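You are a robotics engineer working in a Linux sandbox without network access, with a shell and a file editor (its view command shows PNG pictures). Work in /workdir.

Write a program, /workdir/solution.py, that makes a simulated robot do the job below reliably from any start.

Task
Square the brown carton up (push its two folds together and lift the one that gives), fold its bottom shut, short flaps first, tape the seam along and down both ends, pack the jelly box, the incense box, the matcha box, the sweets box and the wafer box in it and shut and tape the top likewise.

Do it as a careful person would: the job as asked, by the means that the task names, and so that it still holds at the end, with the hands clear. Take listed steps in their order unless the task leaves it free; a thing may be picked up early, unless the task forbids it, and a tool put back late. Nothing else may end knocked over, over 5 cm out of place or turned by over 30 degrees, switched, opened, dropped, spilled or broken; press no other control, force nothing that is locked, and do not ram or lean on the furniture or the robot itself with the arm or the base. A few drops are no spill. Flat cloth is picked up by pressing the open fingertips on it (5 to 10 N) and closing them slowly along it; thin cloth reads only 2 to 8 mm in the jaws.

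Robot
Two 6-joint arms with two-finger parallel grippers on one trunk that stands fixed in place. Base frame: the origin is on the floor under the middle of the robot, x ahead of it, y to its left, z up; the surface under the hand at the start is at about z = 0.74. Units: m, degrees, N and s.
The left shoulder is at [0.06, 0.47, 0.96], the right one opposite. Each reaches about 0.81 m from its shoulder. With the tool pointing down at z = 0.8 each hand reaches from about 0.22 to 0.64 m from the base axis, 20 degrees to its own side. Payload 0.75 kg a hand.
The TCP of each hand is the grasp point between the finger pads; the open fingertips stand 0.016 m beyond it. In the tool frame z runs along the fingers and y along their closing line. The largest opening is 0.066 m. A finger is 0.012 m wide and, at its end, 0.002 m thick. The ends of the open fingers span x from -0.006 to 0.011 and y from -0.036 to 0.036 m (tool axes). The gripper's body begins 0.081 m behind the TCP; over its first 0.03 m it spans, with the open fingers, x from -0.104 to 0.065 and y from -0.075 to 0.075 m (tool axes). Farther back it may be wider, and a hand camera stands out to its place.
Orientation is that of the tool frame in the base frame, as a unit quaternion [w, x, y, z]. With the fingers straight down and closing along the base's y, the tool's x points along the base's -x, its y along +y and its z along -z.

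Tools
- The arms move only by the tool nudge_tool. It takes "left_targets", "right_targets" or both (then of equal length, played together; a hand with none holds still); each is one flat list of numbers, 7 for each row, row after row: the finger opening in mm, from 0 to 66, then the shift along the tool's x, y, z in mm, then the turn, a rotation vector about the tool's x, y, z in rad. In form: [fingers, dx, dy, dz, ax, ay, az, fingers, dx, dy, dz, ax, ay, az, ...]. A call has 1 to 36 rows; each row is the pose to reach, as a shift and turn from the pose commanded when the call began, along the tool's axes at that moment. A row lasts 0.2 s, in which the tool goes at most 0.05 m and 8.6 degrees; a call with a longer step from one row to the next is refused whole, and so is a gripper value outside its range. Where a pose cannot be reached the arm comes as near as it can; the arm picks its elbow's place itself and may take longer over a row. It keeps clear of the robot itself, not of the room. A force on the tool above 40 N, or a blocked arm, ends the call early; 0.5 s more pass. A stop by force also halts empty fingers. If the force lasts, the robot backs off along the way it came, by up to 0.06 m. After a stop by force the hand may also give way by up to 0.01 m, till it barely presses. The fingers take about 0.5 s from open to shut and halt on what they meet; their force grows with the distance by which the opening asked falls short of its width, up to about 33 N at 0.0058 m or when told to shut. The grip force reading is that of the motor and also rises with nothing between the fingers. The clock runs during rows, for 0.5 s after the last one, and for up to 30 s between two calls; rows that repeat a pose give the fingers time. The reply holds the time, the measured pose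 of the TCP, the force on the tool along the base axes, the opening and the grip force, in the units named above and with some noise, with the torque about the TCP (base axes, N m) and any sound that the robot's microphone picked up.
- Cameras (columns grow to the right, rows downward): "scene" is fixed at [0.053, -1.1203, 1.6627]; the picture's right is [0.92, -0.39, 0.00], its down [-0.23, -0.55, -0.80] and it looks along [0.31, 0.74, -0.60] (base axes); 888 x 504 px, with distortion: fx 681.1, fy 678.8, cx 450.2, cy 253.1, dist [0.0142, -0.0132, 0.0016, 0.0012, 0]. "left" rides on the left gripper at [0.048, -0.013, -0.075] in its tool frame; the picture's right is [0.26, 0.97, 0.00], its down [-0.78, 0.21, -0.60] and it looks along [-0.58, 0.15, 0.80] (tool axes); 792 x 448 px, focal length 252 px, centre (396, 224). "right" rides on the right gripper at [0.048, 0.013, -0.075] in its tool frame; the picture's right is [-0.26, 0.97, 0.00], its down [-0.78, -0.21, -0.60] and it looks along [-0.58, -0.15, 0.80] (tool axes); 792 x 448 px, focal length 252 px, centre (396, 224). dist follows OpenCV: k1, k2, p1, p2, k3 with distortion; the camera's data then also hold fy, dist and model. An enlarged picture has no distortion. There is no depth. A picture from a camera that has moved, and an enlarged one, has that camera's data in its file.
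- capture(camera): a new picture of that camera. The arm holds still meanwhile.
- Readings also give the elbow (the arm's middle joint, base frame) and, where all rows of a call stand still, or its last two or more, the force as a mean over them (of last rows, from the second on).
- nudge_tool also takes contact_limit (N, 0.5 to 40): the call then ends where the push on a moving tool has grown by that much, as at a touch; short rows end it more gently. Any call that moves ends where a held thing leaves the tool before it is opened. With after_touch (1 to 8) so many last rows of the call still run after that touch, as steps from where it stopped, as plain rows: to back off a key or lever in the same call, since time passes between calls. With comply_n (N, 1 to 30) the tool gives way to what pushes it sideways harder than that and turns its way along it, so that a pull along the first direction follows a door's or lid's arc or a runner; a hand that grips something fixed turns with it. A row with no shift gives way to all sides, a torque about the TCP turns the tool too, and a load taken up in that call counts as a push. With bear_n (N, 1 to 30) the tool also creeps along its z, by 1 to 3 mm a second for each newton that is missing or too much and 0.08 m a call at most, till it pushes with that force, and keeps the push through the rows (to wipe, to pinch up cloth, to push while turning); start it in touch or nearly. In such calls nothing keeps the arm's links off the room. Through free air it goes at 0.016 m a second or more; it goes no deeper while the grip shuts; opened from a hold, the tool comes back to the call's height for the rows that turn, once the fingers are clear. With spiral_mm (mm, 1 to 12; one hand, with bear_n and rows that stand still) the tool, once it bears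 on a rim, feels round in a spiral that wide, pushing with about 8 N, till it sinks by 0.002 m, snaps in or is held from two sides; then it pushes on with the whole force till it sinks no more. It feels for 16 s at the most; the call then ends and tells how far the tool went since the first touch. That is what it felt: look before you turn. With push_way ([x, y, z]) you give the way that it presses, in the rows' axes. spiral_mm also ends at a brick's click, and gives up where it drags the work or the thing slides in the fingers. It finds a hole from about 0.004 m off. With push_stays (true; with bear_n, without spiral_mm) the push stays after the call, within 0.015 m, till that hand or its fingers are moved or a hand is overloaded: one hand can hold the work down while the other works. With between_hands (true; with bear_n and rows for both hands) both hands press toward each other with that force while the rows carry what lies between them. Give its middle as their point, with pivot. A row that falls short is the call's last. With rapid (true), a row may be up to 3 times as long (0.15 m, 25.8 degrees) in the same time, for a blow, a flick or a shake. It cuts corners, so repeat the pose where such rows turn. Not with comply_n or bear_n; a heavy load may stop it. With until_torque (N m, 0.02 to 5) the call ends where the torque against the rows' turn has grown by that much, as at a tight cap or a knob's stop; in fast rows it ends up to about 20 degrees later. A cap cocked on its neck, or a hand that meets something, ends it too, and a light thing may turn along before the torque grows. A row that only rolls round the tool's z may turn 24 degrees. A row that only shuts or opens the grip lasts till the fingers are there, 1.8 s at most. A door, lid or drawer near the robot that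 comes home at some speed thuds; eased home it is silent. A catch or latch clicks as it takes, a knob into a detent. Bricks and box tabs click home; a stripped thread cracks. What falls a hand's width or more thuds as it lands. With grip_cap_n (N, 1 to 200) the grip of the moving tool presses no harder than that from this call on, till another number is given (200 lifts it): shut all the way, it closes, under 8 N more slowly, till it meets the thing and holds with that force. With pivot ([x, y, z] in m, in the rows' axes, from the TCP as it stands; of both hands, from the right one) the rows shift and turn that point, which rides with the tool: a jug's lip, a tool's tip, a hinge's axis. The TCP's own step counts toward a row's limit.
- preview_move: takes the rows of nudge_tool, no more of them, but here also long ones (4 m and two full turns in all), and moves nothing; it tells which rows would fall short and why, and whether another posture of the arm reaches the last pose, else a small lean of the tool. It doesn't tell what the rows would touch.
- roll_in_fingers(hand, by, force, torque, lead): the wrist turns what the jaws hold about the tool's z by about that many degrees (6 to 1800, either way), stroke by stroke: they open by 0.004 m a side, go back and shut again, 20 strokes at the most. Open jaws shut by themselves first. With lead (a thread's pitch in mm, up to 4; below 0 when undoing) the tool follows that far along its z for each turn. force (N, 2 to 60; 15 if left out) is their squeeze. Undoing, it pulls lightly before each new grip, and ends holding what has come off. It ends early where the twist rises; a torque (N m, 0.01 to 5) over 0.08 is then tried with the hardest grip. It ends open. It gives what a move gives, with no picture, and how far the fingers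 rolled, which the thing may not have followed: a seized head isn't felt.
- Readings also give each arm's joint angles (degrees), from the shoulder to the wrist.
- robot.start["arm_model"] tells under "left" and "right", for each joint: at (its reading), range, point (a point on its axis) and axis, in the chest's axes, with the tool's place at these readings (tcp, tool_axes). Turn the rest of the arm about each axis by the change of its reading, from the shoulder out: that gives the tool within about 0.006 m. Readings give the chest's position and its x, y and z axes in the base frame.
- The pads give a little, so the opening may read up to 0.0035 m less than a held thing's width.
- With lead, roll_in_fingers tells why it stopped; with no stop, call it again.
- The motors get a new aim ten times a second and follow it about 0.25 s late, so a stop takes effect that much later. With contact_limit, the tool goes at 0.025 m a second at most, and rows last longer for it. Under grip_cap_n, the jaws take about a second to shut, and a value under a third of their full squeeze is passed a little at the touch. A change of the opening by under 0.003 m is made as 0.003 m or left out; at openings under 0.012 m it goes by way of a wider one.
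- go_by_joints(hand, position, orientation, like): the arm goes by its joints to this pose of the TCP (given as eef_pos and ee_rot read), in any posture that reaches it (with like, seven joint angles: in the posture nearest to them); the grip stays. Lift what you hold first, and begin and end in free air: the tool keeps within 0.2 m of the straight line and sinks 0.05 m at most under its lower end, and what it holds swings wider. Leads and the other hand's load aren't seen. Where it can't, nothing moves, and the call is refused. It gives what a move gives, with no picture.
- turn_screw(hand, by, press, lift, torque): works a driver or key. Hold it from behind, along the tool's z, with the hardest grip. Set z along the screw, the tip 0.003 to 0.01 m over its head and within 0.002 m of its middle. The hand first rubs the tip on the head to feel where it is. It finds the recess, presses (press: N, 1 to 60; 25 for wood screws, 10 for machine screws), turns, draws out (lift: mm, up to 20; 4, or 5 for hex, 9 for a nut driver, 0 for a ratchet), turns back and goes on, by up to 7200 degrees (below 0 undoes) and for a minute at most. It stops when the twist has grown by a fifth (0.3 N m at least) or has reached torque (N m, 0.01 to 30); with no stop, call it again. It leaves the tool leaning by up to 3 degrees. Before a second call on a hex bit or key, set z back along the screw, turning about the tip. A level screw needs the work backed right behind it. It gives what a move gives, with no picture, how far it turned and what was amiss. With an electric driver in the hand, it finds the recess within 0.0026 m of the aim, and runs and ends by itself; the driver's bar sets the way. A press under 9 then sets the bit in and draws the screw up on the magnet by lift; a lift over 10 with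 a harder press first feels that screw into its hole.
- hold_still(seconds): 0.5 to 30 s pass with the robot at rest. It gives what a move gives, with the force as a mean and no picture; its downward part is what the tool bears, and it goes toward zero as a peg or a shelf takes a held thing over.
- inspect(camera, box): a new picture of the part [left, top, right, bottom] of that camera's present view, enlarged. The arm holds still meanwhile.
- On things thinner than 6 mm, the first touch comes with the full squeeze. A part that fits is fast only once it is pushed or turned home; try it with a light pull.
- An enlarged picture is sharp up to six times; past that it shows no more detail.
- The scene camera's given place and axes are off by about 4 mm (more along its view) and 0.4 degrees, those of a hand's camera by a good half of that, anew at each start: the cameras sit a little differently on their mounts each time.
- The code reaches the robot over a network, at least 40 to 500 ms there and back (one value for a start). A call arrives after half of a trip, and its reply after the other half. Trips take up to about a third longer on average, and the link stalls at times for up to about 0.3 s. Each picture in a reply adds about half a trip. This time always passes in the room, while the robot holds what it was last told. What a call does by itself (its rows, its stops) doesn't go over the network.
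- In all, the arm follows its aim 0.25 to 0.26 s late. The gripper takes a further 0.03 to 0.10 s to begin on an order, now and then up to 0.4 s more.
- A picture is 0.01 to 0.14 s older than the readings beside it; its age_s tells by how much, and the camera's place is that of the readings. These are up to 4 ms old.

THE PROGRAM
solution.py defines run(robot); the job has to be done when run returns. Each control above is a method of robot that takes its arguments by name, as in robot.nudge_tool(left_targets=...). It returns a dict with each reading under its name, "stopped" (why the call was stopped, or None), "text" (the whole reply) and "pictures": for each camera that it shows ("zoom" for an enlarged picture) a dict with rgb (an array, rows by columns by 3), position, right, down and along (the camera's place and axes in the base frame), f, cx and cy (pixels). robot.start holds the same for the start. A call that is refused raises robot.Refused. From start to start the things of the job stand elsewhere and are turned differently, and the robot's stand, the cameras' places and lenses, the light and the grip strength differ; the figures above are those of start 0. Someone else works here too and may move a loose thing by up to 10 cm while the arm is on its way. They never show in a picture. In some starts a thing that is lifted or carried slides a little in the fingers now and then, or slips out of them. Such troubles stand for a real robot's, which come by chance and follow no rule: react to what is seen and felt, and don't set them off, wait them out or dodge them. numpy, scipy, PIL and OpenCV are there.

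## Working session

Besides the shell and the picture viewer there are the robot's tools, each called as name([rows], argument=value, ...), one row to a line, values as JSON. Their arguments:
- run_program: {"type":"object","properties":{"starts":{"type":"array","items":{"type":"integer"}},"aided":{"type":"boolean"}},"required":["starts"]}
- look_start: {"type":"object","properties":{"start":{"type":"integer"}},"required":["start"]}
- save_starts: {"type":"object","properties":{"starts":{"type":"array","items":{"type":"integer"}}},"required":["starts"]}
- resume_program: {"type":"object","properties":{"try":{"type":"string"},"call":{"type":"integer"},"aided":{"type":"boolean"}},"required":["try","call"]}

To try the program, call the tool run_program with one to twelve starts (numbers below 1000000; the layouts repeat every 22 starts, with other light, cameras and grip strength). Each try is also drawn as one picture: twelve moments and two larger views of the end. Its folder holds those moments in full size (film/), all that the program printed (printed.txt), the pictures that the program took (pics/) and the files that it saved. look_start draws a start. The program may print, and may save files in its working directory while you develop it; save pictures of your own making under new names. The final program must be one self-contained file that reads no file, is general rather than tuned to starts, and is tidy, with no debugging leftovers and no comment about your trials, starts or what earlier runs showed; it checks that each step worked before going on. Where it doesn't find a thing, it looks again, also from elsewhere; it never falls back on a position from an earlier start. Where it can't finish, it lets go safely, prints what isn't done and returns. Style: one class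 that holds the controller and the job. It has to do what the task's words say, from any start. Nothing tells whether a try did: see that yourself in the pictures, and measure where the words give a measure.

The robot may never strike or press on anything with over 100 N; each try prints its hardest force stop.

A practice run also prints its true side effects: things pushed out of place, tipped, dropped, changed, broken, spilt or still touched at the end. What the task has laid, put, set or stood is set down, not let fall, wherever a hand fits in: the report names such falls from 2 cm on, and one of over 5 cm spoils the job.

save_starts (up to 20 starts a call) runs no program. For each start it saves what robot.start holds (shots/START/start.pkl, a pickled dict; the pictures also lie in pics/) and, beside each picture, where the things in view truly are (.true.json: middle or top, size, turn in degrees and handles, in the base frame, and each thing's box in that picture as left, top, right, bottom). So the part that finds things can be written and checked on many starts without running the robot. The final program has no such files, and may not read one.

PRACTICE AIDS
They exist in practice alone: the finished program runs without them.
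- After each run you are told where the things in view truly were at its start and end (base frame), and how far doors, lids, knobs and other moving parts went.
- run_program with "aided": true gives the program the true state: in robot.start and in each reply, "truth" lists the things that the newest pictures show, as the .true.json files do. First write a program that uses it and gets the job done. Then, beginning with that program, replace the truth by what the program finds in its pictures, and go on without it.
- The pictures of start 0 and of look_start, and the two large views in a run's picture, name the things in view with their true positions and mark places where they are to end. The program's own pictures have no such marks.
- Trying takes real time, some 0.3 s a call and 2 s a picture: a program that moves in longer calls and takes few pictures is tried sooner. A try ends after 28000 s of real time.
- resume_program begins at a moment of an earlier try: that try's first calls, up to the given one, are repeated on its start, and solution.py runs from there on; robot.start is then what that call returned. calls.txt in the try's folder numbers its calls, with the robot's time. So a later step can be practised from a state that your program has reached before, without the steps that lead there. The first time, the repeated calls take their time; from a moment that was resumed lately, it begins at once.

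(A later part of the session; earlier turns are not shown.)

```bash
cd /workdir; cat src/e_boxes.py src/z_job.py
```

```text
    # ------------------------------------------------------------ the boxes on the table

    def note_box(self, name, size, values, base=TABLE):
        self.boxes[name] = SimpleNamespace(size=size, values=values, base=base,
                                           frame=level(*values, base + size[2] / 2))
        self.things[name] = [part(self.boxes[name].frame, size)]

    def spot_box(self, name, views, guess, reach, base=TABLE, sizes=None):
        """Note where the views show a box, flat or on its side, and tell whether they do."""
        length, width, height = BOXES[name]
        others, options = self.obstacles(name, 'room'), []
        for size in sizes or ((length, width, height), (length, height, width)):
            model = functools.partial(lying_box, name, size, base=base)
            found = locate(model, guess, reach, views, others)
            apart = distance(outline_points(model(found.values), 3), others) > -0.008
            least_score, least_tried = (0.3, 25) if base == TABLE else (0.1, 18)
            if found.score > least_score and found.tried > least_tried and found.share > 0.55 and apart:
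                options.append((found.share - 0.15 * (size[2] > size[1]), size, found.values))
                if found.share > 0.8:
                    break
        if options:
            self.note_box(name, *max(options, key=lambda option: option[0])[1:], base)
        return bool(options)

    def find_boxes(self, *names):
        """Search the table for these boxes, from one place after another."""
        missing = list(names)
        self.go_home(*HANDS, posture=ASIDE)
        for name in names:
            self.things.pop(name, None)
        targets = [vec(x, y, TABLE) for x, y in ((0.45, 0.08), (0.55, -0.1), (0.33, 0.1), (0.55, 0.2))]
        for view in self.overviews(*targets):
            for name in tuple(missing):
                if self.spot_box(name, [view], vec(0.48, 0, 0), (0.28, 0.42, 90)):
                    missing.remove(name)
            if not missing:
                return
        raise RuntimeError(f'the {missing[0]} box was not found')

    def review_boxes(self, hand, name):
        """Look at a box and its neighbours from close by, and tell whether it was still there."""
        view, place = self.picture(hand), self.boxes[name].values
        for other, box in list(self.boxes.items()):
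            if other != name and other in self.things and norm((box.values - place)[:2]) < 0.13:
                self.spot_box(other, [view], box.values, (0.012, 0.012, 0), box.base, [box.size])
        there = self.spot_box(name, [view], place, (0.036, 0.036, 30))
        if not there:
            self.find_boxes(name)
        return there

    @staticmethod
    def box_grips():
        """Tool poses that take a box by its long sides, in its frame, the plainest first."""
        leans = sorted(itertools.product((0, 12, -12, 24, -24, 35, 45), (0, 5, -5)),
                       key=lambda lean: abs(lean[0]) + 6 * abs(lean[1]))
        return [tips_at(0.002 * Z, about_z(turn) @ spin(roll * X) @ leaning(X, tilt), 0.012)
                for tilt, roll in leans for turn in (0, 180)]

    @staticmethod
    def box_way(tool):
        """The way to a tool pose at a box, from where the camera sees it well."""
        return [shifted(tool, 0.09 * unit(0.5 * Z - tool[:3, 2])), tool]

    def jaws_for(self, name):
        return min(self.boxes[name].size[1] + 0.016, WIDE)

    def can_hold(self, hand, name, values, grip):
        """Whether the hand can come to a box that lies at x, y, yaw and lift it."""
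        tool = level(*values, self.boxes[name].frame[2, 3]) @ grip
        return self.is_open(hand, self.box_way(tool) + [shifted(tool, 0.07 * Z)],
                            self.jaws_for(name), (name,))

    def is_vacant(self, name, values):
        shape = lying_box(name, self.boxes[name].size, values)
        return distance(outline_points(shape, 5), self.obstacles(name)) > 0.01

    def plan_shift(self, name, hands, places):
        """A hand, a grip and one of the places, so that the box can be carried there."""
        for hand in hands:
            held = list(itertools.islice((grip for grip in self.box_grips() if self.can_hold(
                hand, name, self.boxes[name].values, grip)), 8))
            for grip, place, turn in itertools.product(held, places, (0, 180)):
                if self.can_hold(hand, name, place + (0, 0, turn), grip):
                    return functools.partial(self.shift_box, name, hand, grip, place + (0, 0, turn))
        return None

    def plan_direct(self, name):
        return self.is_vacant(name, SLOTS[name]) and self.plan_shift(name, ['left'], [SLOTS[name]])

    def plan_relay(self, name):
        """Carry a box to a free place at which the left hand takes it from straight above."""
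        if self.boxes[name].values[1] < 0.12 and not self.is_vacant(name, SLOTS[name]):
            return None
        stops = [vec(x, y, yaw) for x, y in ((0.35, 0.02), (0.39, 0.03), (0.32, -0.01), (0.33, 0.06),
                                             (0.42, 0.06), (0.38, 0.09), (0.46, 0.09))
                 for yaw in (-50, 55, 0, 90, 25, -25)]
        return self.plan_shift(name, HANDS, [
            stop for stop in stops if self.is_vacant(name, stop)
            and any(self.can_hold('left', name, stop, grip) for grip in self.box_grips()[:2])])

    def plan_tug(self, name):
        """Pinch a far box near its end, askew if need be, and pull it closer along the table."""
        box = self.boxes[name]
        for skew, (tilt, roll), hand, turn in itertools.product(
                (0, 12, -12, 22, -22), ((35, 0), (45, 0), (52, 0), (35, 10), (35, -10), (45, 8), (45, -8)),
                HANDS, (0, 180)):
            grip = pose((0, 0, 0), about_z(turn)) @ tips_at(
                vec(0.016 - box.size[0] / 2, 0, 0.002), about_z(skew) @ spin(roll * X) @ leaning(-X, tilt), 0.012)
            inward = (SHOULDER[hand] - box.frame[:3, 3]) * (1, 1, 0)
            if norm(inward) > 0.6 and self.can_hold(hand, name, box.values, grip):
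                pulls = [length * heading(bearing(inward) + aside)
                         for length in (0.09, 0.06, 0.03) for aside in (0, 30, -30, 55, -55)]
                pulls = [pull for pull in pulls if self.is_vacant(name, box.values + pull)
                         and self.can_hold(hand, name, box.values + pull, grip)]
                good = (pull for pull in pulls if any(self.can_hold(hand, name, box.values + pull, plain)
                                                      for plain in self.box_grips()))
                if pulls:
                    return functools.partial(self.tug_box, name, hand, grip, next(good, pulls[0]))
        return None

    def swept(self, name, way):
        """The places through which shut fingers push a box along their way."""
        values, size = self.boxes[name].values.copy(), vec(*self.boxes[name].size)
        fingers = lattice((16, -3, 9, -2.5, 2.5), (-58, -29, 29, -33, 33), (2, 2, 30))
        for tool in way:
            for _ in range(2):
                points = apply(inverse(level(*values)) @ tool, fingers)
                points = points[points[:, 2] < size[2]]
                depths = size[:2] / 2 - np.abs(points[:, :2])
                k = depths.min(1).argmax()
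                if depths[k].min() > 0:
                    push = np.eye(3)[depths[k].argmin()] * -np.sign(points[k])
                    lever, inertia = cross(points[k], push)[2], size[:2] @ size[:2] / 7
                    slide = depths[k].min() / (1 + lever ** 2 / inertia)
                    values += vec(*(about_z(values[2]) @ push * slide)[:2],
                                  math.degrees(slide * lever / inertia))
            yield values.copy()

    def plan_sweep(self, name):
        """Nudge a box from the side, so that it lies better for one of the hands."""
        def remoteness(values):
            return min(max(norm((values + 0.13 * end * heading(values[2]) - SHOULDER[hand])[:2]),
                           3 * norm((values - SHOULDER[hand])[:2]) - 1.54) + 0.015 * (hand == 'right')
                       for hand in HANDS for end in (1, -1))

        box, others, options = self.boxes[name], self.obstacles(name), []
        for hand, side, (tilt, hook), deeper in itertools.product(
                HANDS, (1, -1), ((34, 0), (46, 0), (40, 20), (52, 20)), np.arange(-0.04, 0.035, 0.01)):
            out = bearing(box.frame[:3, 3] - SHOULDER[hand])
            middle = tips_at(vec(*box.values[:2], TABLE + 0.018) + deeper * heading(out),
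                             leaning(-heading(out + side * hook), tilt))
            if not self.postures(hand, middle):
                continue
            way = [shifted(middle, along * heading(out + side * (90 + hook / 2)))
                   for along in np.arange(-0.09, 0.08, 0.003)]
            places = list(self.swept(name, way))
            first = max(0, sum((place == box.values).all() for place in places) - 5)
            for last in range(first + 8, len(way), 2):
                if distance(outline_points(lying_box(name, box.size, places[last]), 3), others) < 0.003:
                    break
                options.append((remoteness(places[last]) + 0.0003 * (last - first), hand, places[last],
                                [shifted(way[first], 0.06 * Z), way[first], way[last], way[last - 4],
                                 shifted(way[last - 4], 0.06 * Z)]))
        for cost, hand, place, way in sorted(options, key=lambda option: option[0]):
            if cost < remoteness(box.values) and self.is_open(hand, way, 0, (name,)):
                return functools.partial(self.sweep_box, name, hand, way, place)
        return None

    def is_unmoved(self, hand, name):
        """Look at a box, and tell whether it lies where it was thought to."""
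        before = self.boxes[name].frame
        self.look(hand, before[:3, 3], bearing(before[:3, 3] - SHOULDER[hand]), 50, 0.25, 0.6)
        return self.review_boxes(hand, name) and steps(before, self.boxes[name].frame, 0.007, 6) == 1

    def sweep_box(self, name, hand, way, place):
        self.go_home(OTHER[hand])
        if self.is_unmoved(hand, name):
            self.enter({hand: way}, 0)
            self.move(hand, *way[1:], speed=0.06)
            self.note_box(name, self.boxes[name].size, place)
            self.is_unmoved(hand, name)

    def take_box(self, hand, name, grip):
        """Grip a box unless it has moved. A steep hand looks at it on the way down."""
        self.go_home(OTHER[hand])
        steep, planned = grip[2, 2] < -cos(30), self.boxes[name].frame
        if not steep and not self.is_unmoved(hand, name):
            return False
        way = self.box_way(self.boxes[name].frame @ grip)
        self.enter({hand: way + [shifted(way[-1], 0.07 * Z)]}, self.jaws_for(name))
        for station in (1, 3):
            if steep and not (self.review_boxes(hand, name)
                              and steps(planned, self.boxes[name].frame, 0.012, 9) == 1):
                return False
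            self.move(hand, between(*self.box_way(self.boxes[name].frame @ grip), 4)[station],
                      speed=0.08, hold=1)
        self.grip(hand, 0, grip_cap_n=8)
        self.check_hold(hand, name)
        del self.things[name]
        self.arms[hand].load = [part(inverse(grip), self.boxes[name].size)]
        return True

    def check_hold(self, hand, name):
        if not -0.008 < self.read_opening(hand) - self.boxes[name].size[1] < 0.008:
            raise RuntimeError(f'the {name} box is not in the fingers')

    def leave_box(self, hand, name, place):
        self.arms[hand].load = []
        self.note_box(name, self.boxes[name].size, place)
        self.grip(hand, self.jaws_for(name), grip_cap_n=200)
        self.move(hand, self.box_way(self.aim(hand))[0])
        if self.aim(hand)[2, 2] < -cos(30):
            self.review_boxes(hand, name)
        else:
            self.is_unmoved(hand, name)

    def shift_box(self, name, hand, grip, place):
        if self.take_box(hand, name, grip):
            tool = level(*place, self.boxes[name].frame[2, 3]) @ grip
            self.shift(hand, 0.07 * Z, speed=0.1)
            self.enter({hand: [shifted(tool, 0.07 * Z), tool, self.box_way(tool)[0]]})
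            self.check_hold(hand, name)
            self.move(hand, tool, speed=0.07, hold=1)
            self.leave_box(hand, name, place)

    def tug_box(self, name, hand, grip, pull):
        if self.take_box(hand, name, grip):
            self.shift(hand, pull, speed=0.05)
            self.leave_box(hand, name, self.boxes[name].values + pull)

    def is_parked(self, name):
        miss = self.boxes[name].values - SLOTS[name]
        return abs(miss[0]) < 0.007 and abs(miss[1]) < 0.02 and abs(wrap(miss[2], 180)) < 8

    def park_boxes(self, chosen=BOXES):
        """Set the boxes side by side, out of the carton's way and within easy reach."""
        planners = self.plan_direct, self.plan_relay, self.plan_tug, self.plan_sweep
        failures = collections.Counter()
        for _ in range(30):
            names = sorted((name for name in chosen if not self.is_parked(name)),
                           key=lambda name: norm(self.boxes[name].frame[:3, 3] - SHOULDER['left']))
            if not names:
                return
            for choice in sorted(itertools.product(planners, names), key=lambda c: failures[c] // 2):
                step = choice[0](choice[1])
                if step:
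                    break
            else:
                raise RuntimeError(f'the {names[0]} box cannot be reached')
            before = self.boxes[choice[1]].frame
            try:
                step()
            except RuntimeError as trouble:
                self.recover(trouble)
                self.find_boxes(*names)
            failures[choice] += steps(before, self.boxes[choice[1]].frame, 0.012, 9) == 1
        raise RuntimeError('the boxes could not be set aside')

    # ------------------------------------------------------------ the job

    def stages(self):
        return [('finding the things', self.survey),
                ('setting the boxes aside', self.park_boxes),
                ('squaring the carton up', self.set_up_carton),
                ('folding the bottom shut', self.shut_end),
                ('taping the bottom', self.tape_end),
                ('turning the carton over', self.turn_over),
                ('packing the boxes', self.pack),
                ('folding the top shut', self.shut_end),
                ('taping the top', self.tape_end)]

    def clear_away(self):
        """Put the gun back, and take the empty hands away from the table."""
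        with contextlib.suppress(RuntimeError, TimeoutError):
            self.stow_gun()
        for hand in HANDS:
            with contextlib.suppress(RuntimeError):
                if self.arms[hand].load:
                    self.let_go(hand)
                self.go_home(hand)

    def work(self):
        """Go through the stages, each at most three times, and tell what is left undone."""
        stages, failures = self.stages(), 0
        while stages and failures < 3:
            try:
                stages[0][1]()
                stages, failures = stages[1:], 0
            except RuntimeError as trouble:
                self.recover(trouble)
                failures += 1
            except TimeoutError as trouble:
                self.recover(trouble)
                break
        self.clear_away()
        if stages:
            print('Not done:', ', '.join(title for title, _ in stages))
        else:
            print('The carton is packed and taped.')


def run(robot):
    Packer(robot).work()
```

```bash
cd /workdir; cat lab.py; cat solution.py; wc runs/078*/log.txt
```

```text
"dev harness: logs calls, pictures and truth around prog.Packer"
import sys,pickle,time,glob,traceback
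sys.path.insert(0,'/workdir')
from prog import *
import prog
np.set_printoptions(precision=4,suppress=True,linewidth=170)
fm=lambda v,n=0:'None' if v is None else ','.join(f'{x:.{n}f}' for x in np.ravel(v))
class Lab(Packer):
    quiet=False
    def __init__(s,robot,state=None):
        if state:
            r,t=state.split(':');s.__dict__.update(pickle.load(open(glob.glob(f'/workdir/runs/{r}{"" if "_" in r else "_*"}/st_{t}.pkl')[0],'rb')));s.robot=robot
            for b in s.boxes.values(): b.base=getattr(b,'base',TABLE)
        else:
            s.n=0;s.T={};s.now={};s.k=0;s.note(robot.start);super().__init__(robot)
    def note(s,r):
        if 'truth' in r: s.now={t['name'].replace('brown carton ',''):t for t in r['truth']};s.T.update(s.now)
        for l in r['text'].split('\n'):
            if any(k in l.lower() for k in('sound','heard','stop','short')) and not l.startswith('stops so') and not(s.quiet and set(l.replace(',','').split()[1:])=={'rip'}): print(f'   !{s.n}',l[:170])
    def call(s,control,**a):
        s.n+=1;r=super().call(control,**a);s.note(r)
        if 'out of reach' in r['text'] or r.get('stopped'): print('     q',*[fm(s.read_joints(h))+' F'+fm(r[h+'_ft_force']) for h in HANDS if h+'_targets' in a])
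        return r
    def picture(s,camera):
        v=super().picture(camera);d={k:x for k,x in vars(v).items() if k in('name','given','pose','rgb','focal','centre','dist','joints','table')}
        d['mask']=np.packbits(np.isnan(v.log[...,0]));d['truth']=dict(s.T);d['now']=list(s.now);d['call']=s.n;d['tag']=getattr(s,'tag','')
        pickle.dump(d,open(f'v{s.n:04d}_{camera}.pkl','wb'));return v
    def save(s,name):
        pickle.dump({k:v for k,v in vars(s).items() if k!='robot'},open(f'st_{name}.pkl','wb'));print(f'[{name} call {s.n} t={s.reply["clock"]:.0f}]')
def loadv(f):
    d=pickle.load(open(f,'rb'));v=SimpleNamespace(**d);v.log=np.log(v.rgb.astype(np.float32)+6);v.log[np.unpackbits(v.mask)[:v.log[...,0].size].reshape(v.log.shape[:2])>0]=np.nan;v.file=f
    v.soft=cv2.GaussianBlur(v.log,(0,0),1.0);v.tint=v.soft@np.float32([[1,1],[-1.9,0],[0.9,-1]]);return v
def views(run,pat='*'):
    V=[loadv(f) for f in sorted(glob.glob(f'/workdir/runs/{run}{"" if "_" in run else "_*"}/v{pat}.pkl'))];t={}
    for v in V:
        if not hasattr(v,'table'):
            L=t.setdefault(v.name,[])
            if len(L)<5: L.append(commonest(table_tints(v,[])))
            v.table=np.median(L,axis=0)
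    return V
def draw(v,shape,others=(),col=(0,0,255),im=None):
    im=v.rgb.copy() if im is None else im
    for u in project(v,rims(shape)[0][seen_rims(v,shape,list(others))]):
        if np.abs(u).max()<3000: cv2.circle(im,(int(u[0]*4-2),int(u[1]*4-2)),3,col,-1,cv2.LINE_AA,2)
    return im
def sheet(ims,cols=3,w=528,crop=None):
    from PIL import Image
    ims=[i[crop[1]:crop[3],crop[0]:crop[2]] if crop else i for i in ims];h=int(w*ims[0].shape[0]/ims[0].shape[1]);ims=[cv2.resize(i,(w,h),interpolation=cv2.INTER_AREA) for i in ims];ims+=[ims[0]*0]*(-len(ims)%cols)
    Image.fromarray(np.vstack([np.hstack(ims[k:k+cols]) for k in range(0,len(ims),cols)])).save('/workdir/v/a.png')
class Fake:
    "kinematic stand-in for the robot"
    class Refused(Exception): pass
    def __init__(s,k):
        s.start=pickle.load(open(f'/workdir/shots/{k}/start.pkl','rb'));s.r={k:v for k,v in s.start.items() if k!='pictures'};s.r['text']='';s.t=0
        s.q={h:np.delete(vec(*s.r[h+'_joint angles']),2) for h in HANDS};s.mount={h:inverse(links(h,s.q[h])[2])@camera_frame(s.start['pictures'][h]) for h in HANDS}
    def out(s):
        for h in HANDS:
            q=s.q[h]+sag(h,s.q[h]);T=links(h,q)[2];s.r[h+'_joint angles']=list(np.insert(q,2,0));s.r[h+'_eef_pos']=list(T[:3,3]);s.r[h+'_ee_rot']=list(np.roll(Rotation.from_matrix(T[:3,:3]).as_quat(),1))
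        s.r['clock']=s.t;return dict(s.r)
    def go_by_joints(s,hand,position,orientation,like): q=np.delete(vec(*like),2);s.t+=1+np.abs(q-s.q[hand]).max()/45;s.q[hand]=q;return s.out()
    def hold_still(s,seconds): s.t+=seconds;return s.out()
    def nudge_tool(s,**a):
        for h in HANDS:
            if h+'_targets' in a:
                T=links(h,s.q[h])[2];rows=np.reshape(a[h+'_targets'],(-1,7))
                for r in rows: s.q[h]=min(solve(h,T@pose(r[1:4]/1000,spin(np.degrees(r[4:])))),key=lambda q:np.abs(q-s.q[h]).max())
                s.r[h+'_opening']=r[0]/1000
        s.t+=0.2*len(rows)+0.8;return s.out()
    def capture(s,camera):
        p=dict(s.start['pictures'][camera])
        if camera in HANDS: T=links(camera,s.q[camera]+sag(camera,s.q[camera]))[2]@s.mount[camera];p.update(position=T[:3,3],right=T[:3,0],down=T[:3,1],along=T[:3,2])
        return dict(pictures={camera:p},text='')
def cal(k):
    V=views(f'065_start{k}');s=Packer(Fake(k));E,flat=pickle.load(open(f'runs/065_start{k}/cal.pkl','rb'))
    for h in HANDS: s.arms[h].errors=E[h] if isinstance(E,dict) else E[HANDS.index(h)]
    for v in V[1:]: v.pose=s.true_camera(v.name,v.joints,v.given)
    return s,V,flat
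def cparts(w,fl={}):
    TH=BOARD;e=vec(cos(w),0,sin(w));c0=vec(-.11,0,TH/2);c1=vec(.11,0,TH/2);c2=c1+.15*e;c3=c0+.15*e;out={}
    for n,a,b,hh in(('front',c0,c1,.0505),('right',c1,c2,.0465),('back',c2,c3,.0505),('left',c3,c0,.0465)):
        t=unit(b-a);inn=np.cross(t,Y);m=(a+b)/2-inn*TH/2;out[n+' wall' if n!='front' else 'brown carton']=m
        for e_,sg in(('top',1),('bottom',-1)):
            k=f'{n} {e_} flap';f=fl.get(k,0);out[k]=m+vec(0,sg*hh,0)+.0382*(vec(0,sg,0)*cos(f)+inn*sin(f))
    return out
def ctrue(N,w0=90):
    "true carton from truth: root, axes, corner, middle"
    w=next((t['now'] if n!='back wall' else 180-t['now'] for n,t in N.items() if n.endswith('wall')),w0)
    P=cparts(w,{n:t['now'] for n,t in N.items() if 'flap' in n});ks=[k for k in P if k in N]
    if len(ks)<3: return None
    A=np.array([P[k] for k in ks]);B=np.array([N[k]['centre'] for k in ks]);R=Rotation.align_vectors(B-B.mean(0),A-A.mean(0))[0].as_matrix();c=B.mean(0)-R@A.mean(0)
    return c,R,w,c+R@vec(.075*cos(w),0,.075*sin(w)+BOARD/2)
def ctext(N):
    r=ctrue(N)
    if r is None: return 'unseen'
    c,R,w,m=r;up=int(np.abs(R[2]).argmax())
    return (f'root {fm(c[:2]*1000)}' if up==2 else f'mid {fm(m*1000)}')+f' yaw {bearing(R[:,0]):.1f} {"-+"[int(R[2,up]>0)]}{"uvn"[up]} tilt {np.degrees(np.arccos(abs(R[2,up]))):.0f} w {w:.0f} '+' '.join(f"{''.join(x[0] for x in n.split()[:2])}={t['now']:.0f}" for n,t in sorted(N.items()) if 'flap' in n and abs(t['now'])>2.5)
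def traced(cls,names):
    "print a line after each of these methods"
    for name,show in names.items():
        def wrapm(f,name,show):
            def g(s,*a,**k):
                try: r=f(s,*a,**k)
                except RuntimeError as e: print(f'#{s.n} {name} RAISED {e}');raise
                x=show(s,r,*a)
                if x is not None: print(f'#{s.n} {name} {x}')
                return r
            return g
        setattr(cls,name,wrapm(getattr(cls,name),name,show))
def boxerr(s,n):
    t=s.T.get(n+' box');b=s.boxes[n]
    return f"{fm((b.values[:2]-t['centre'][:2])*1000)},{wrap(b.values[2]-t['yaw'],180):.0f}"+(f" tilt{t['tilt']}" if t['tilt'] else '') if t else '?'
def gtext(g): z=g[:3,2];return f'{np.degrees(np.arctan2(z[0],-z[2])):.0f}/{np.degrees(np.arcsin(z[1])):.0f}'
traced(Lab,{'shift_box':lambda s,r,n,h,g,p:f'{n} {h[0]} {gtext(g)} off {fm((s.boxes[n].values-p)[:2]*1000)},{wrap((s.boxes[n].values-p)[2],180):.0f} err {boxerr(s,n)}',
 'sweep_box':lambda s,r,n,h,w,p:f'{n} {h[0]} off {fm((s.boxes[n].values-p)[:2]*1000)},{wrap((s.boxes[n].values-p)[2],180):.0f} err {boxerr(s,n)}',
 'tug_box':lambda s,r,n,h,g,p:f'{n} {h[0]} {gtext(g)} pull {fm(p*1000)} now {fm(s.boxes[n].values*(1000,1000,1))} err {boxerr(s,n)}',
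 'find_boxes':lambda s,r,*N:' '.join(f'{n[0]}:{boxerr(s,n)}' for n in N),
 'see_lying':lambda s,r,*a:f'{fm(s.lying*(1000,1000,1,1))} | {ctext(s.now)}','calibrate':lambda s,r,*a:f'{fm(s.lying*(1000,1000,1,1),1)} | {ctext(s.now)}'})

def strue(N,old):
    "truth as standing values"
    r=ctrue(N,old[3])
    if r is None: return None
    c,R,w,m=r
    if abs(R[2,1])<.9: return None
    end='top' if R[2,1]>0 else 'bottom';yaw=bearing(R[:,0]);v=vec(m[0],m[1],yaw,w if end=='bottom' else 180-w,*[np.nan]*4)
    if wrap(yaw+65)**2>8100: v[2]=wrap(yaw+180)
    for n,t in N.items():
        if n.endswith(end+' flap'):
            P=cparts(w);o=R@(P[n.split()[0]+' wall' if not n.startswith('front') else 'brown carton']-vec(.075*cos(w),0,.075*sin(w)));v[4+int(round((bearing(o)-v[2]+90)/90))%4]=t['now']
    return v
def _see(s,f=Lab.see_standing):
    s.tag=dict(height=s.height,before=s.standing.copy(),others=s.obstacles('carton'));f(s);s.tag='';t=strue(s.now,s.standing)
    if t is None: print(f'#{s.n} see',fm(s.standing*SC),'|',ctext(s.now));return
    t=np.where(np.isnan(t),s.standing,t);print(f'#{s.n} true',fm(t*SC),'err',fm((s.standing-t)*SC),f'score {SCORES[-1]:.0f}','taped'*s.taped,'' if abs(ctrue(s.now)[1][2,1])>.997 else ctext(s.now))
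    if getattr(s,'cheat',0): s.note_standing(s.height,t-s.bias)
SC=vec(1000,1000,1,1,1,1,1,1);Lab.see_standing=_see;Lab.bias=0
def why(s,h,way):
    "postures along a way, both branches, ignoring slack"
    P=filled(way)
    for q in s.postures(h,way[0]):
        o=[]
        for T in P:
            S=s.postures(h,T)
            if not S: o.append('OUT '+fm(T[:3,3]*1000));break
            q1=min(S,key=lambda x:np.abs(x-q).max());j=np.abs(q1-q).max();q=q1
            if any(T is W or np.allclose(T,W,atol=1e-6) for W in way): o.append(f'{slack(h,q):.0f}'+(f'({fm(q)})' if slack(h,q)<3 or abs(q[4])<5 else ''))
            if j>70: o.append('JUMP')
        print(h,*o)

def gtrue(s):
    "true gun in the right hand: H (mm), theta, a"
    g=s.now.get('red tape gun')
    if not g: return 'gun unseen'
    B=inverse(s.tool('right'));H=apply(B,vec(*g['handles'][0]));v=apply(B,vec(*g['centre']))-H
    return f"H {fm(H*1000)} th {np.degrees(np.arctan2(v[0],v[2])):.1f} a {np.degrees(np.arcsin(abs(v[1])/norm(v)))-10:.1f} o {s.read_opening('right')*1000:.1f}"
def btrue(s,n):
    t=s.now.get(n+' box')
    return f"{n} {fm(apply(inverse(s.carton),vec(*t['centre']))*1000)} yaw {wrap(t['yaw']-s.standing[2]-90,180):.0f} tilt {t['tilt']}" if t else n+' unseen'
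traced(Lab,{'see_held_gun':lambda s,r,*a:gtrue(s)+f' est {fm(s.gun_in_hand[:3,3]*1000)} {bearing(s.gun_in_hand[[2,0],0]):.1f}','tail_length':lambda s,r,h:f'{h} {r*1000:.0f}','find_gun':lambda s,r:gerr(s),'put_gun_back':lambda s,r:'','see_packed':lambda s,r:'; '.join(btrue(s,k)+' e'+boxerr(s,k) for k in BOXES if s.boxes[k].base>TABLE)+' | '+ctext(s.now)+' est '+fm(s.standing*SC),
 'wedge_short_flaps':lambda s,r,*a:ctext(s.now)})
Lab.quiet=True

SCORES=[];_ms=prog.match_standing
def _m(*a):
    r=_ms(*a);SCORES.append(r[0])
    if r[0]<=90: print('   low score',round(r[0]))
    return r
prog.match_standing=_m
def gerr(s):
    g=s.T.get('red tape gun');return f"at {fm(s.gun_home[:2,3]*1000)},{bearing(s.gun_home[:,0]):.0f} true {fm(vec(*g['handles'][0])*1000)},{g['yaw']} tilt {g['tilt']}"
NAMES='found parked stand shut taped over packed shut2 done'.split()
def _stages(s,f=Lab.stages):
    def saving(step,name):
        def g(): step();s.save(name)
        return g
    S=[(t,saving(step,n)) for (t,step),n in zip(f(s),NAMES)];return S[s.first:s.last]
Lab.stages=_stages
def main(robot,state=None,last=None,cls=Lab,first=None,**flags):
    "run the job with the log in a file"
    out=sys.stdout;sys.stdout=open('log.txt','w',buffering=1);t0=time.process_time()
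    try:
        s=cls(robot,state);s.__dict__.update(flags)
        s.first=NAMES.index(first) if first else NAMES.index(state.split(':')[1])+1 if state else 0;s.last=NAMES.index(last)+1 if last else None
        s.work()
    except Exception: traceback.print_exc(file=sys.stdout)
    finally: sys.stdout.close();sys.stdout=out
    L=open('log.txt').read().strip().split('\n');print(L[-1][:150],'| troubles',sum(l.startswith('Trouble') for l in L),f'cpu {time.process_time()-t0:.0f}')
import sys;sys.path.insert(0,'/workdir')
from lab import *
def run(robot): main(robot)
   82   854  5568 runs/078_start1/log.txt
   37   360  2329 runs/078_start2/log.txt
   78   832  5044 runs/078_start3/log.txt
   32   270  1604 runs/078_start4/log.txt
   22   244  1445 runs/078_start5/log.txt
   23   215  1280 runs/078_start6/log.txt
  274  2775 17270 total
```

```bash
cd /workdir; for k in 4 5 6 2; do echo "=== $k"; cat runs/078_start$k/log.txt; done
```

```text
=== 4
#59 calibrate 396.6,-304.0,-75.5,2.0 | root 395,-304 yaw -75.6 +n tilt 0 w 2 
#65 find_gun at 424,-637,10 true 423,-638,769,10.0 tilt 0
#71 find_boxes j:1,-0,0 i:-1,-4,0 m:-0,-2,-1 s:0,-1,0 w:-0,-4,0
[found call 71 t=225]
#83 shift_box incense l 0/0 off 1,-2,1 err -0,-1,1
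#95 shift_box jelly l -12/0 off 0,2,0 err 0,-1,0
#102 find_boxes w:-0,-4,0
#102 shift_box wafer l 24/-0 off 35,-85,-89 err -0,-4,0
#110 find_boxes w:-0,-4,1
#110 shift_box wafer l 24/-0 off 35,-85,-88 err -0,-4,1
#123 shift_box sweets l 24/-0 off -1,-2,0 err 1,-2,0
#130 find_boxes w:-1,-4,1
#130 shift_box wafer l 24/-0 off 254,105,52 err -1,-4,1
#143 shift_box wafer l 24/-0 off -1,1,0 err 1,-1,0
#155 shift_box wafer l 0/0 off 2,1,-0 err 1,-1,-0
   !161 heard: thud
#189 find_boxes RAISED the wafer box was not found
#189 sweep_box RAISED the wafer box was not found
Trouble: the wafer box was not found
#216 find_boxes RAISED the wafer box was not found
Trouble: the wafer box was not found
#247 find_boxes RAISED the wafer box was not found
#247 shift_box RAISED the wafer box was not found
Trouble: the wafer box was not found
#274 find_boxes RAISED the wafer box was not found
Trouble: the wafer box was not found
#305 find_boxes RAISED the wafer box was not found
#305 shift_box RAISED the wafer box was not found
Trouble: the wafer box was not found
#332 find_boxes RAISED the wafer box was not found
Trouble: the wafer box was not found
Not done: setting the boxes aside, squaring the carton up, folding the bottom shut, taping the bottom, turning the carton over, packing the boxes, folding the top shut, taping the top
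=== 5
#64 calibrate 500.9,-147.2,-89.9,2.0 | root 500,-148 yaw -90.2 +n tilt 0 w 2 
#74 find_gun at 399,-556,6 true 396,-558,769,5.0 tilt 0
#77 find_boxes j:-2,-1,1 i:0,0,-3 m:-1,0,1 s:-2,-0,1 w:-1,1,1
[found call 77 t=196]
#90 shift_box jelly l 0/0 off 1,-2,0 err -0,-1,0
#102 shift_box matcha l 0/0 off 0,-0,0 err 0,-0,0
#114 shift_box sweets l 0/0 off -1,-1,-0 err -0,-0,-0
#126 shift_box wafer l -24/0 off 0,3,0 err 0,1,0
#139 tug_box incense l -33/-15 pull -13,89,0 now 658,249,97 err 0,1,1
   !147 stopped in row 8 (left hand): the held thing left the tool; the commanded pose is now the measured one
     q 30,52,55,8,58,-47 F-7,3,-1
#147 shift_box RAISED a move was cut short: stopped in row 8 (left hand): the held thing left the tool; the commanded pose is now the measured one
Trouble: a move was cut short: stopped in row 8 (left hand): the held thing left the tool; the commanded pose is now the measured one
#153 find_boxes i:-2,0,0
#162 sweep_box incense l off 3,-3,-4 err 0,3,2
#170 sweep_box incense l off -4,-1,-11 err -1,1,0
#178 sweep_box incense l off 0,-6,-4 err 0,3,1
#186 sweep_box incense l off -0,5,-4 err 0,1,1
Trouble: the incense box cannot be reached
Trouble: the incense box cannot be reached
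Trouble: the incense box cannot be reached
Not done: setting the boxes aside, squaring the carton up, folding the bottom shut, taping the bottom, turning the carton over, packing the boxes, folding the top shut, taping the top
=== 6
#63 calibrate 477.2,-161.9,-92.3,2.0 | root 478,-158 yaw -92.0 +n tilt 0 w 2 
#67 find_gun at 397,-546,11 true 401,-542,769,11.0 tilt 0
#80 find_boxes j:2,-3,0 i:-1,-5,-0 m:-2,-5,-3 s:-0,-5,0 w:1,-7,-1
[found call 80 t=208]
#93 shift_box jelly l 0/0 off 3,1,0 err 2,-4,0
#105 shift_box sweets l 0/0 off -1,-2,-0 err 1,-2,-0
#117 shift_box incense l 12/-0 off 1,-5,-0 err 1,-3,-0
#130 shift_box RAISED go_by_joints was refused: it found no way there; nothing moved
Trouble: go_by_joints was refused: it found no way there; nothing moved
   !131 heard: thud
#159 find_boxes RAISED the wafer box was not found
Trouble: the wafer box was not found
#190 find_boxes RAISED the wafer box was not found
#190 shift_box RAISED the wafer box was not found
Trouble: the wafer box was not found
#217 find_boxes RAISED the wafer box was not found
Trouble: the wafer box was not found
#248 find_boxes RAISED the wafer box was not found
#248 shift_box RAISED the wafer box was not found
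Trouble: the wafer box was not found
#275 find_boxes RAISED the wafer box was not found
Trouble: the wafer box was not found
Not done: setting the boxes aside, squaring the carton up, folding the bottom shut, taping the bottom, turning the carton over, packing the boxes, folding the top shut, taping the top
=== 2
#60 calibrate 407.4,-372.9,-94.5,2.0 | root 406,-371 yaw -94.6 +n tilt 0 w 2 
#70 find_gun RAISED the tape gun was not found
Trouble: the tape gun was not found
#129 calibrate 407.1,-372.8,-94.5,2.0 | root 406,-371 yaw -94.6 +n tilt 0 w 2 
#139 find_gun at 273,-737,-11 true 271,-735,769,-11.0 tilt 0
#142 find_boxes j:1,-6,-0 i:-4,-8,-1 m:-1,-8,0 s:-1,-10,1 w:0,-5,-0
[found call 142 t=402]
#155 shift_box sweets l 0/0 off 0,-1,-0 err 2,-3,-0
#167 shift_box jelly l 0/0 off -0,0,1 err 2,-3,-0
#179 shift_box matcha l 12/-0 off 1,-2,0 err 2,-2,0
#194 shift_box wafer l 35/-0 off 2,1,0 err 4,-3,0
#207 shift_box incense r 12/-0 off -1,2,0 err 2,-3,0
#221 shift_box incense l 0/0 off -0,2,0 err 2,-2,0
[parked call 221 t=587]
#228 see_lying 350,-170,-55,2 | root 348,-168 yaw -54.9 +n tilt 0 w 2 
#233 see_lying 360,-152,-72,2 | root 358,-150 yaw -72.0 +n tilt 0 w 2 
#238 see_lying 409,-151,-89,2 | root 407,-149 yaw -89.2 +n tilt 0 w 2 
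#251 see_lying 417,-110,-90,89 | root 415,-108 yaw -90.0 +n tilt 0 w 89 
#264 true 353,-36,-88,87,-0,0,0,0 err 3,-3,-0,0,1,0,0,-0 score 514  
[stand call 264 t=737]
#276 true 354,-38,-86,88,-0,78,0,78 err 2,-4,-0,0,1,1,-1,1 score 434  
#292 wedge_short_flaps mid 354,-37,866 yaw 94.7 -v tilt 0 w 88 lb=96 rb=96
#304 true 348,-42,-95,90,53,87,52,87 err 1,-3,-0,0,0,0,-1,1 score 395  
[shut call 304 t=853]
#318 true 384,-138,-38,87,52,89,52,89 err 1,-4,-0,-1,1,1,-0,2 score 359  
Trouble: the way from [ 0.307 -0.744  0.895] is out of reach for the right hand
#327 true 384,-138,-38,87,52,89,52,89 err 1,-4,-0,-0,1,0,1,-1 score 329  
Trouble: the way from [ 0.307 -0.744  0.895] is out of reach for the right hand
#334 true 384,-138,-38,87,52,89,52,89 err 1,-3,-0,0,1,1,-0,0 score 352  
Trouble: the way from [ 0.307 -0.744  0.895] is out of reach for the right hand
#341 true 384,-138,-38,87,52,89,52,89 err 0,-4,-0,-0,1,-0,-2,1 score 328  
Trouble: the way from [ 0.307 -0.744  0.895] is out of reach for the right hand
#348 true 384,-138,-38,87,52,89,52,89 err 0,-4,-0,-0,1,-1,0,-4 score 337  
Trouble: the way from [ 0.307 -0.744  0.895] is out of reach for the right hand
#355 true 384,-138,-38,87,52,89,52,89 err 1,-4,-0,-1,1,0,1,1 score 347  
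Trouble: could not tape the seam
Not done: taping the bottom, turning the carton over, packing the boxes, folding the top shut, taping the top
```

```bash
cd /workdir; for k in 1 3; do echo "=== $k"; cat runs/078_start$k/log.txt; done
```

```text
=== 1
#64 calibrate 534.7,-284.2,-90.3,2.0 | root 533,-286 yaw -90.3 +n tilt 0 w 2 
#70 find_gun at 395,-672,-4 true 393,-674,769,-4.0 tilt 0
#73 find_boxes j:2,2,-0 i:1,2,-0 m:1,2,-1 s:2,3,0 w:2,2,0
[found call 73 t=183]
#86 shift_box jelly l 0/0 off -2,1,0 err 1,0,0
#98 shift_box sweets l 0/0 off -0,3,-0 err 1,1,-0
#110 shift_box wafer l 12/-0 off -0,2,0 err 1,1,0
#122 shift_box incense l 12/5 off 0,3,-1 err 0,1,0
#138 shift_box matcha r 45/-0 off -1,-3,-2 err 1,-2,-2
#151 shift_box matcha l 0/0 off 1,-0,-1 err 1,1,-1
[parked call 151 t=333]
#156 see_lying 464,-187,-111,2 | root 462,-188 yaw -110.8 +n tilt 0 w 2 
#161 see_lying 410,-151,-90,2 | root 409,-152 yaw -90.3 +n tilt 0 w 2 
#193 calibrate 411.0,-149.7,-90.4,2.0 | root 409,-153 yaw -90.3 +n tilt 0 w 2 
#208 see_lying 421,-121,-91,89 | root 419,-123 yaw -91.3 +n tilt 0 w 88 
#221 true 351,-46,-92,88,-0,0,0,-0 err 2,3,0,-0,1,-0,0,-0 score 429  
[stand call 221 t=559]
#231 true 351,-47,-90,88,-0,77,0,78 err 2,3,-0,0,0,2,1,2 score 367  
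#243 wedge_short_flaps mid 351,-46,866 yaw 90.4 -v tilt 0 w 88 lb=90 rb=91
#255 true 346,-47,-98,90,53,87,52,87 err 0,4,0,-0,0,1,0,3 score 321  
[shut call 255 t=650]
#269 true 383,-142,-39,87,52,89,51,89 err 1,2,-0,0,1,2,-0,1 score 355  
#283 see_held_gun H -23,4,-29 th 44.7 a 1.1 o 21.7 est -22,0,-30 45.2
#288 see_held_gun H -19,-1,-30 th 44.5 a 0.3 o 21.7 est -21,0,-30 44.7
   !297 heard: snap
#299 see_held_gun H -21,-6,-28 th 48.2 a -2.1 o 21.7 est -23,-0,-18 49.7
#305 put_gun_back 
#309 true 387,-137,-35,90,88,90,88,90 err 1,3,0,-0,-0,-2,-0,-2 score 221 taped 
#311 tail_length left 14
#313 tail_length right 62
Trouble: the tape gun is not where it was
#326 true 387,-137,-35,90,88,90,88,90 err 1,4,0,0,-0,-2,-0,-2 score 198 taped 
#328 tail_length left 14
#332 tail_length right 66
The tape may not reach far enough down one end.
[taped call 332 t=875]
#345 true 369,-152,-90,90,88,90,88,90 err 2,3,0,-0,0,-2,-0,-2 score 239 taped 
#363 true 374,-152,-91,90,1,0,-1,-0 err 3,3,0,0,-1,0,1,-0 score 331  
[over call 363 t=961]
#379 true 348,-2,-89,90,1,0,-1,-0 err 3,2,-0,-0,-4,1,1,-0 score 324  
#388 true 353,-4,-92,90,-38,0,-26,-0 err 1,3,-1,1,-3,0,-2,-1 score 440  
#405 see_packed wafer -24,-12,-26 yaw -0 tilt 8 e0,0,-0 tilt8 | mid 353,-4,795 yaw 87.9 +v tilt 2 w 90 bb=88 bt=-26 fb=88 ft=-38 est 354,-2,-93,92,-41,0,-27,-1
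#421 see_packed wafer -85,-12,-25 yaw -0 tilt 2 e1,2,-0 tilt2 | mid 350,-1,795 yaw 86.2 +v tilt 2 w 90 bb=88 bt=-26 fb=88 ft=-38 est 354,-2,-93,92,-41,0,-27,-1
#438 see_packed matcha 27,-14,-25 yaw -0 tilt 8 e2,5,0 tilt8; wafer -85,-12,-25 yaw -0 tilt 2 e1,2,0 tilt2 | mid 350,-1,795 yaw 86.2 +v tilt 2 w 90 bb=88 bt=-26 fb=88 ft=-38 est 354,-2,-93,92,-41,0,-27,-1
#454 see_packed matcha 89,-12,-24 yaw 1 tilt 2 e-0,4,-1 tilt2; wafer -80,-14,-25 yaw 1 tilt 2 e0,2,1 tilt2 | mid 348,-5,795 yaw 87.8 +v tilt 2 w 90 bb=88 bt=-26 fb=88 ft=-38 est 354,-2,-93,92,-41,0,-27,-1
#471 see_packed jelly 28,-14,-28 yaw -0 tilt 7 e1,4,0 tilt7; matcha 89,-12,-24 yaw 1 tilt 2 e-0,4,-1 tilt2; wafer -80,-14,-25 yaw 1 tilt 2 e1,2,1 tilt2 | mid 348,-5,795 yaw 87.8 +v tilt 2 w 90 bb=88 bt=-26 fb=88 ft=-38 est 354,-2,-93,92,-41,0,-27,-1
#487 see_packed jelly 26,-15,-28 yaw -0 tilt 7 e2,4,0 tilt7; incense -25,-11,-30 yaw -1 tilt 9 e0,-0,-0 tilt9; matcha 87,-12,-24 yaw 1 tilt 2 e-0,2,-1 tilt2; wafer -83,-15,-25 yaw 1 tilt 2 e1,2,0 tilt2 | mid 347,-4,795 yaw 87.7 +v tilt 2 w 90 bb=88 bt=-26 fb=88 ft=-38 est 354,-2,-93,92,-41,0,-27,-1
#503 see_packed jelly 26,-15,-28 yaw -0 tilt 7 e2,3,-0 tilt7; incense -25,-11,-30 yaw -1 tilt 9 e1,0,-0 tilt9; matcha 87,-12,-24 yaw 1 tilt 2 e0,2,-0 tilt2; sweets 1,-11,2 yaw -0 tilt 6 e0,4,1 tilt6; wafer -83,-15,-25 yaw 1 tilt 2 e1,2,0 tilt2 | mid 347,-4,795 yaw 87.7 +v tilt 2 w 90 bb=88 bt=-26 fb=88 ft=-38 est 354,-2,-93,92,-41,0,-27,-1
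[packed call 503 t=1253]
#513 true 348,-4,-93,90,-38,77,-26,78 err 1,3,0,0,-2,1,-8,2 score 322  
#525 wedge_short_flaps mid 348,-3,795 yaw 87.3 +v tilt 1 w 90 bb=88 bt=-26 fb=88 ft=-38 lt=94 rb=90 rt=93
#537 true 349,-6,-95,90,53,88,52,87 err 3,3,0,-0,-15,-1,0,1 score 229  
[shut2 call 537 t=1344]
#551 true 384,-143,-41,90,53,88,52,87 err 2,1,0,-1,-2,1,2,4 score 310  
#565 see_held_gun H -24,3,-30 th 44.4 a 0.7 o 21.7 est -22,0,-30 44.4
Trouble: go_by_joints was refused: it found no way there; nothing moved
#575 put_gun_back 
#579 true 384,-143,-41,90,53,88,52,87 err 2,1,-0,-1,-2,2,3,3 score 279  
#589 see_held_gun H -23,2,-30 th 44.0 a -0.0 o 21.7 est -20,0,-30 43.4
Trouble: go_by_joints was refused: it found no way there; nothing moved
#599 put_gun_back 
#605 true 384,-143,-41,90,53,88,52,87 err 2,1,-0,-1,-2,1,2,2 score 290  
#616 see_held_gun H -23,4,-29 th 44.5 a 1.0 o 21.7 est -22,0,-29 44.8
#621 see_held_gun H -19,-1,-32 th 44.6 a 0.2 o 21.7 est -20,0,-30 44.3
   !623 heard: rip, snap, rip, rip, rip
   !630 heard: snap
#632 see_held_gun H -21,-5,-30 th 46.8 a -1.7 o 22.0 est -15,-0,-24 37.9
#638 put_gun_back 
#642 true 385,-140,-39,90,89,90,90,90 err 2,2,0,-0,-1,-2,-2,-2 score 214 taped 
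#644 tail_length left 14
#646 tail_length right 78
#656 see_held_gun H -22,3,-29 th 44.0 a 0.7 o 21.7 est -20,0,-30 43.7
#661 see_held_gun H -19,-1,-31 th 44.0 a -0.1 o 21.7 est -19,0,-30 43.3
   !663 heard: rip, snap, rip, rip, rip, rip
   !669 heard: rip, snap, rip, snap
#672 see_held_gun H -17,-6,-29 th 43.6 a -3.1 o 22.0 est -16,-0,-8 44.3
#678 put_gun_back 
#683 true 386,-141,-38,90,89,90,90,90 err 3,2,1,-1,-1,-2,-2,-2 score 164 taped 
#685 tail_length left 66
#687 tail_length right 78
[done call 687 t=1757]
The carton is packed and taped.
=== 3
#55 calibrate 408.4,-321.3,-58.0,2.0 | root 408,-318 yaw -57.4 +n tilt 0 w 2 
#63 find_gun RAISED the tape gun was not found
Trouble: the tape gun was not found
#127 calibrate 408.3,-321.2,-58.0,2.0 | root 408,-318 yaw -57.4 +n tilt 0 w 2 
#131 find_gun at 325,-744,6 true 327,-741,769,6.0 tilt 0
#142 find_boxes j:5,-3,-1 i:4,-2,-1 m:5,-3,-1 s:-1,-5,-1 w:3,-7,0
[found call 142 t=420]
#156 shift_box jelly l 0/0 off 1,-0,-0 err 6,-3,-1
#166 find_boxes m:5,-3,-1
#166 shift_box matcha l 0/0 off -52,-212,-66 err 5,-3,-1
#176 find_boxes m:5,-3,-1
#176 shift_box matcha l 0/0 off -52,-212,-66 err 5,-3,-1
#191 shift_box wafer l 35/-0 off 3,2,1 err 7,-4,-0
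#201 find_boxes m:5,-2,-1
#201 shift_box matcha l 0/0 off 32,-21,74 err 5,-2,-1
   !208 stopped in row 4 (left hand): the held thing left the tool; the commanded pose is now the measured one
     q 56,54,46,-3,83,-100 F-0,-1,1
#208 shift_box RAISED a move was cut short: stopped in row 4 (left hand): the held thing left the tool; the commanded pose is now the measured one
Trouble: a move was cut short: stopped in row 4 (left hand): the held thing left the tool; the commanded pose is now the measured one
#218 find_boxes m:5,-3,-0 i:5,-2,-1 s:-1,-5,-1
#228 find_boxes m:5,-2,-0
#228 shift_box matcha l 0/0 off 25,-7,75 err 5,-2,-0
#244 shift_box sweets r 35/-0 off -2,2,0 err 4,-6,-1
#257 shift_box sweets l 0/0 off 2,-0,0 err 6,-2,-1
#265 sweep_box matcha l off -5,18,-34 err 3,-3,-1
#279 shift_box incense r 0/0 off -1,1,0 err 5,-3,-1
#300 find_boxes i:7,-4,-0
#300 shift_box incense l 0/0 off -195,-99,40 err 7,-4,-0
#312 shift_box incense l 0/0 off 3,-0,0 err 6,-3,-1
#320 sweep_box matcha l off -0,4,-23 err 3,-3,0
#341 find_boxes m:4,-2,0
#341 sweep_box matcha l off 6,5,-12 err 4,-2,0
#356 find_boxes m:4,-4,-0
#356 sweep_box matcha l off 7,3,-8 err 4,-4,-0
#370 shift_box matcha l 0/0 off 1,0,0 err 5,-3,-1
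[parked call 370 t=961]
#378 see_lying 341,-176,-48,2 | root 338,-172 yaw -47.7 +n tilt 0 w 2 
#384 see_lying 360,-154,-71,2 | root 358,-149 yaw -71.0 +n tilt 0 w 2 
#389 see_lying 410,-152,-89,2 | root 407,-148 yaw -88.9 +n tilt 0 w 2 
#402 see_lying 419,-123,-89,89 | root 417,-118 yaw -88.4 +n tilt 0 w 89 
#416 true 351,-35,-89,88,-1,0,0,-0 err 5,-4,-0,0,2,0,0,-0 score 454  
[stand call 416 t=1121]
#426 true 349,-38,-88,88,1,60,0,77 err 4,-5,-1,0,1,2,-0,1 score 406  
#436 true 350,-38,-87,87,-0,83,0,79 err 4,-4,-0,0,1,0,-0,0 score 385  
#449 wedge_short_flaps mid 350,-35,866 yaw 93.7 -v tilt 0 w 88 lb=94 rb=91
   !450 left hand out of reach, approached as far as the arm can: row 10 (row 10: the arm would meet the other arm; short by 0.01 m and 0.0 degrees)
     q 62,13,96,-5,40,5 F-13,14,2
Trouble: a move was cut short: out of reach
#459 true 352,-37,-87,88,20,78,0,86 err 5,-4,-0,-0,0,1,0,1 score 368  
#471 wedge_short_flaps mid 353,-37,866 yaw 92.9 -v tilt 0 w 89 bb=20 lb=90 rb=97
   !472 left hand out of reach, approached as far as the arm can: row 10 (row 10: the arm would meet the other arm; short by 0.01 m and 0.0 degrees)
     q 62,13,96,-5,40,4 F-10,11,3
Trouble: a move was cut short: out of reach
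#481 true 353,-37,-87,89,24,81,0,85 err 4,-4,-0,-0,-0,1,0,1 score 395  
#491 wedge_short_flaps mid 354,-36,866 yaw 93.4 -v tilt 0 w 89 bb=24 lb=90 rb=94
   !492 left hand out of reach, approached as far as the arm can: row 10 (row 10: the arm would meet the other arm; short by 0.008 m and 0.0 degrees)
     q 62,13,96,-5,40,5 F-10,12,4
Trouble: a move was cut short: out of reach
#501 true 354,-35,-90,88,25,80,0,87 err 5,-4,-0,0,0,1,1,1 score 364  
#511 wedge_short_flaps mid 355,-35,866 yaw 90.7 -v tilt 0 w 88 bb=25 lb=90 rb=96
   !512 left hand out of reach, approached as far as the arm can: row 10 (row 10: the arm would meet the other arm; short by 0.008 m and 0.0 degrees)
     q 60,13,96,-1,39,-2 F-11,12,2
Trouble: a move was cut short: out of reach
   !513 left hand out of reach, approached as far as the arm can: row 1 (row 1: the arm would meet the other arm; short by 0.004 m and 1.0 degrees)
     q 60,13,96,-1,40,-2 F-10,11,-0
#522 true 358,-32,-94,88,26,80,0,87 err 4,-4,-0,0,-0,1,1,1 score 374  
#532 wedge_short_flaps mid 359,-31,866 yaw 86.7 -v tilt 0 w 88 bb=26 lb=89 rb=94
   !533 left hand out of reach, approached as far as the arm can: row 10 (row 10: the arm would meet the other arm; short by 0.01 m and 0.0 degrees)
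     q 58,13,96,4,40,-11 F-10,11,3
Trouble: a move was cut short: out of reach
#542 true 356,-37,-95,89,26,81,0,86 err 4,-4,-1,0,-1,2,1,2 score 440  
#553 wedge_short_flaps mid 356,-37,866 yaw 84.9 -v tilt 0 w 88 bb=26 lb=84 rb=94
   !554 left hand out of reach, approached as far as the arm can: row 10 (row 10: the arm would meet the other arm; short by 0.011 m and 0.0 degrees)
     q 57,14,95,5,41,-13 F-8,11,4
Trouble: a move was cut short: out of reach
#563 true 370,-40,-103,88,26,80,0,88 err 4,-4,-1,0,-0,1,0,2 score 398  
Trouble: could not fold the flaps
Not done: folding the bottom shut, taping the bottom, turning the carton over, packing the boxes, folding the top shut, taping the top
```

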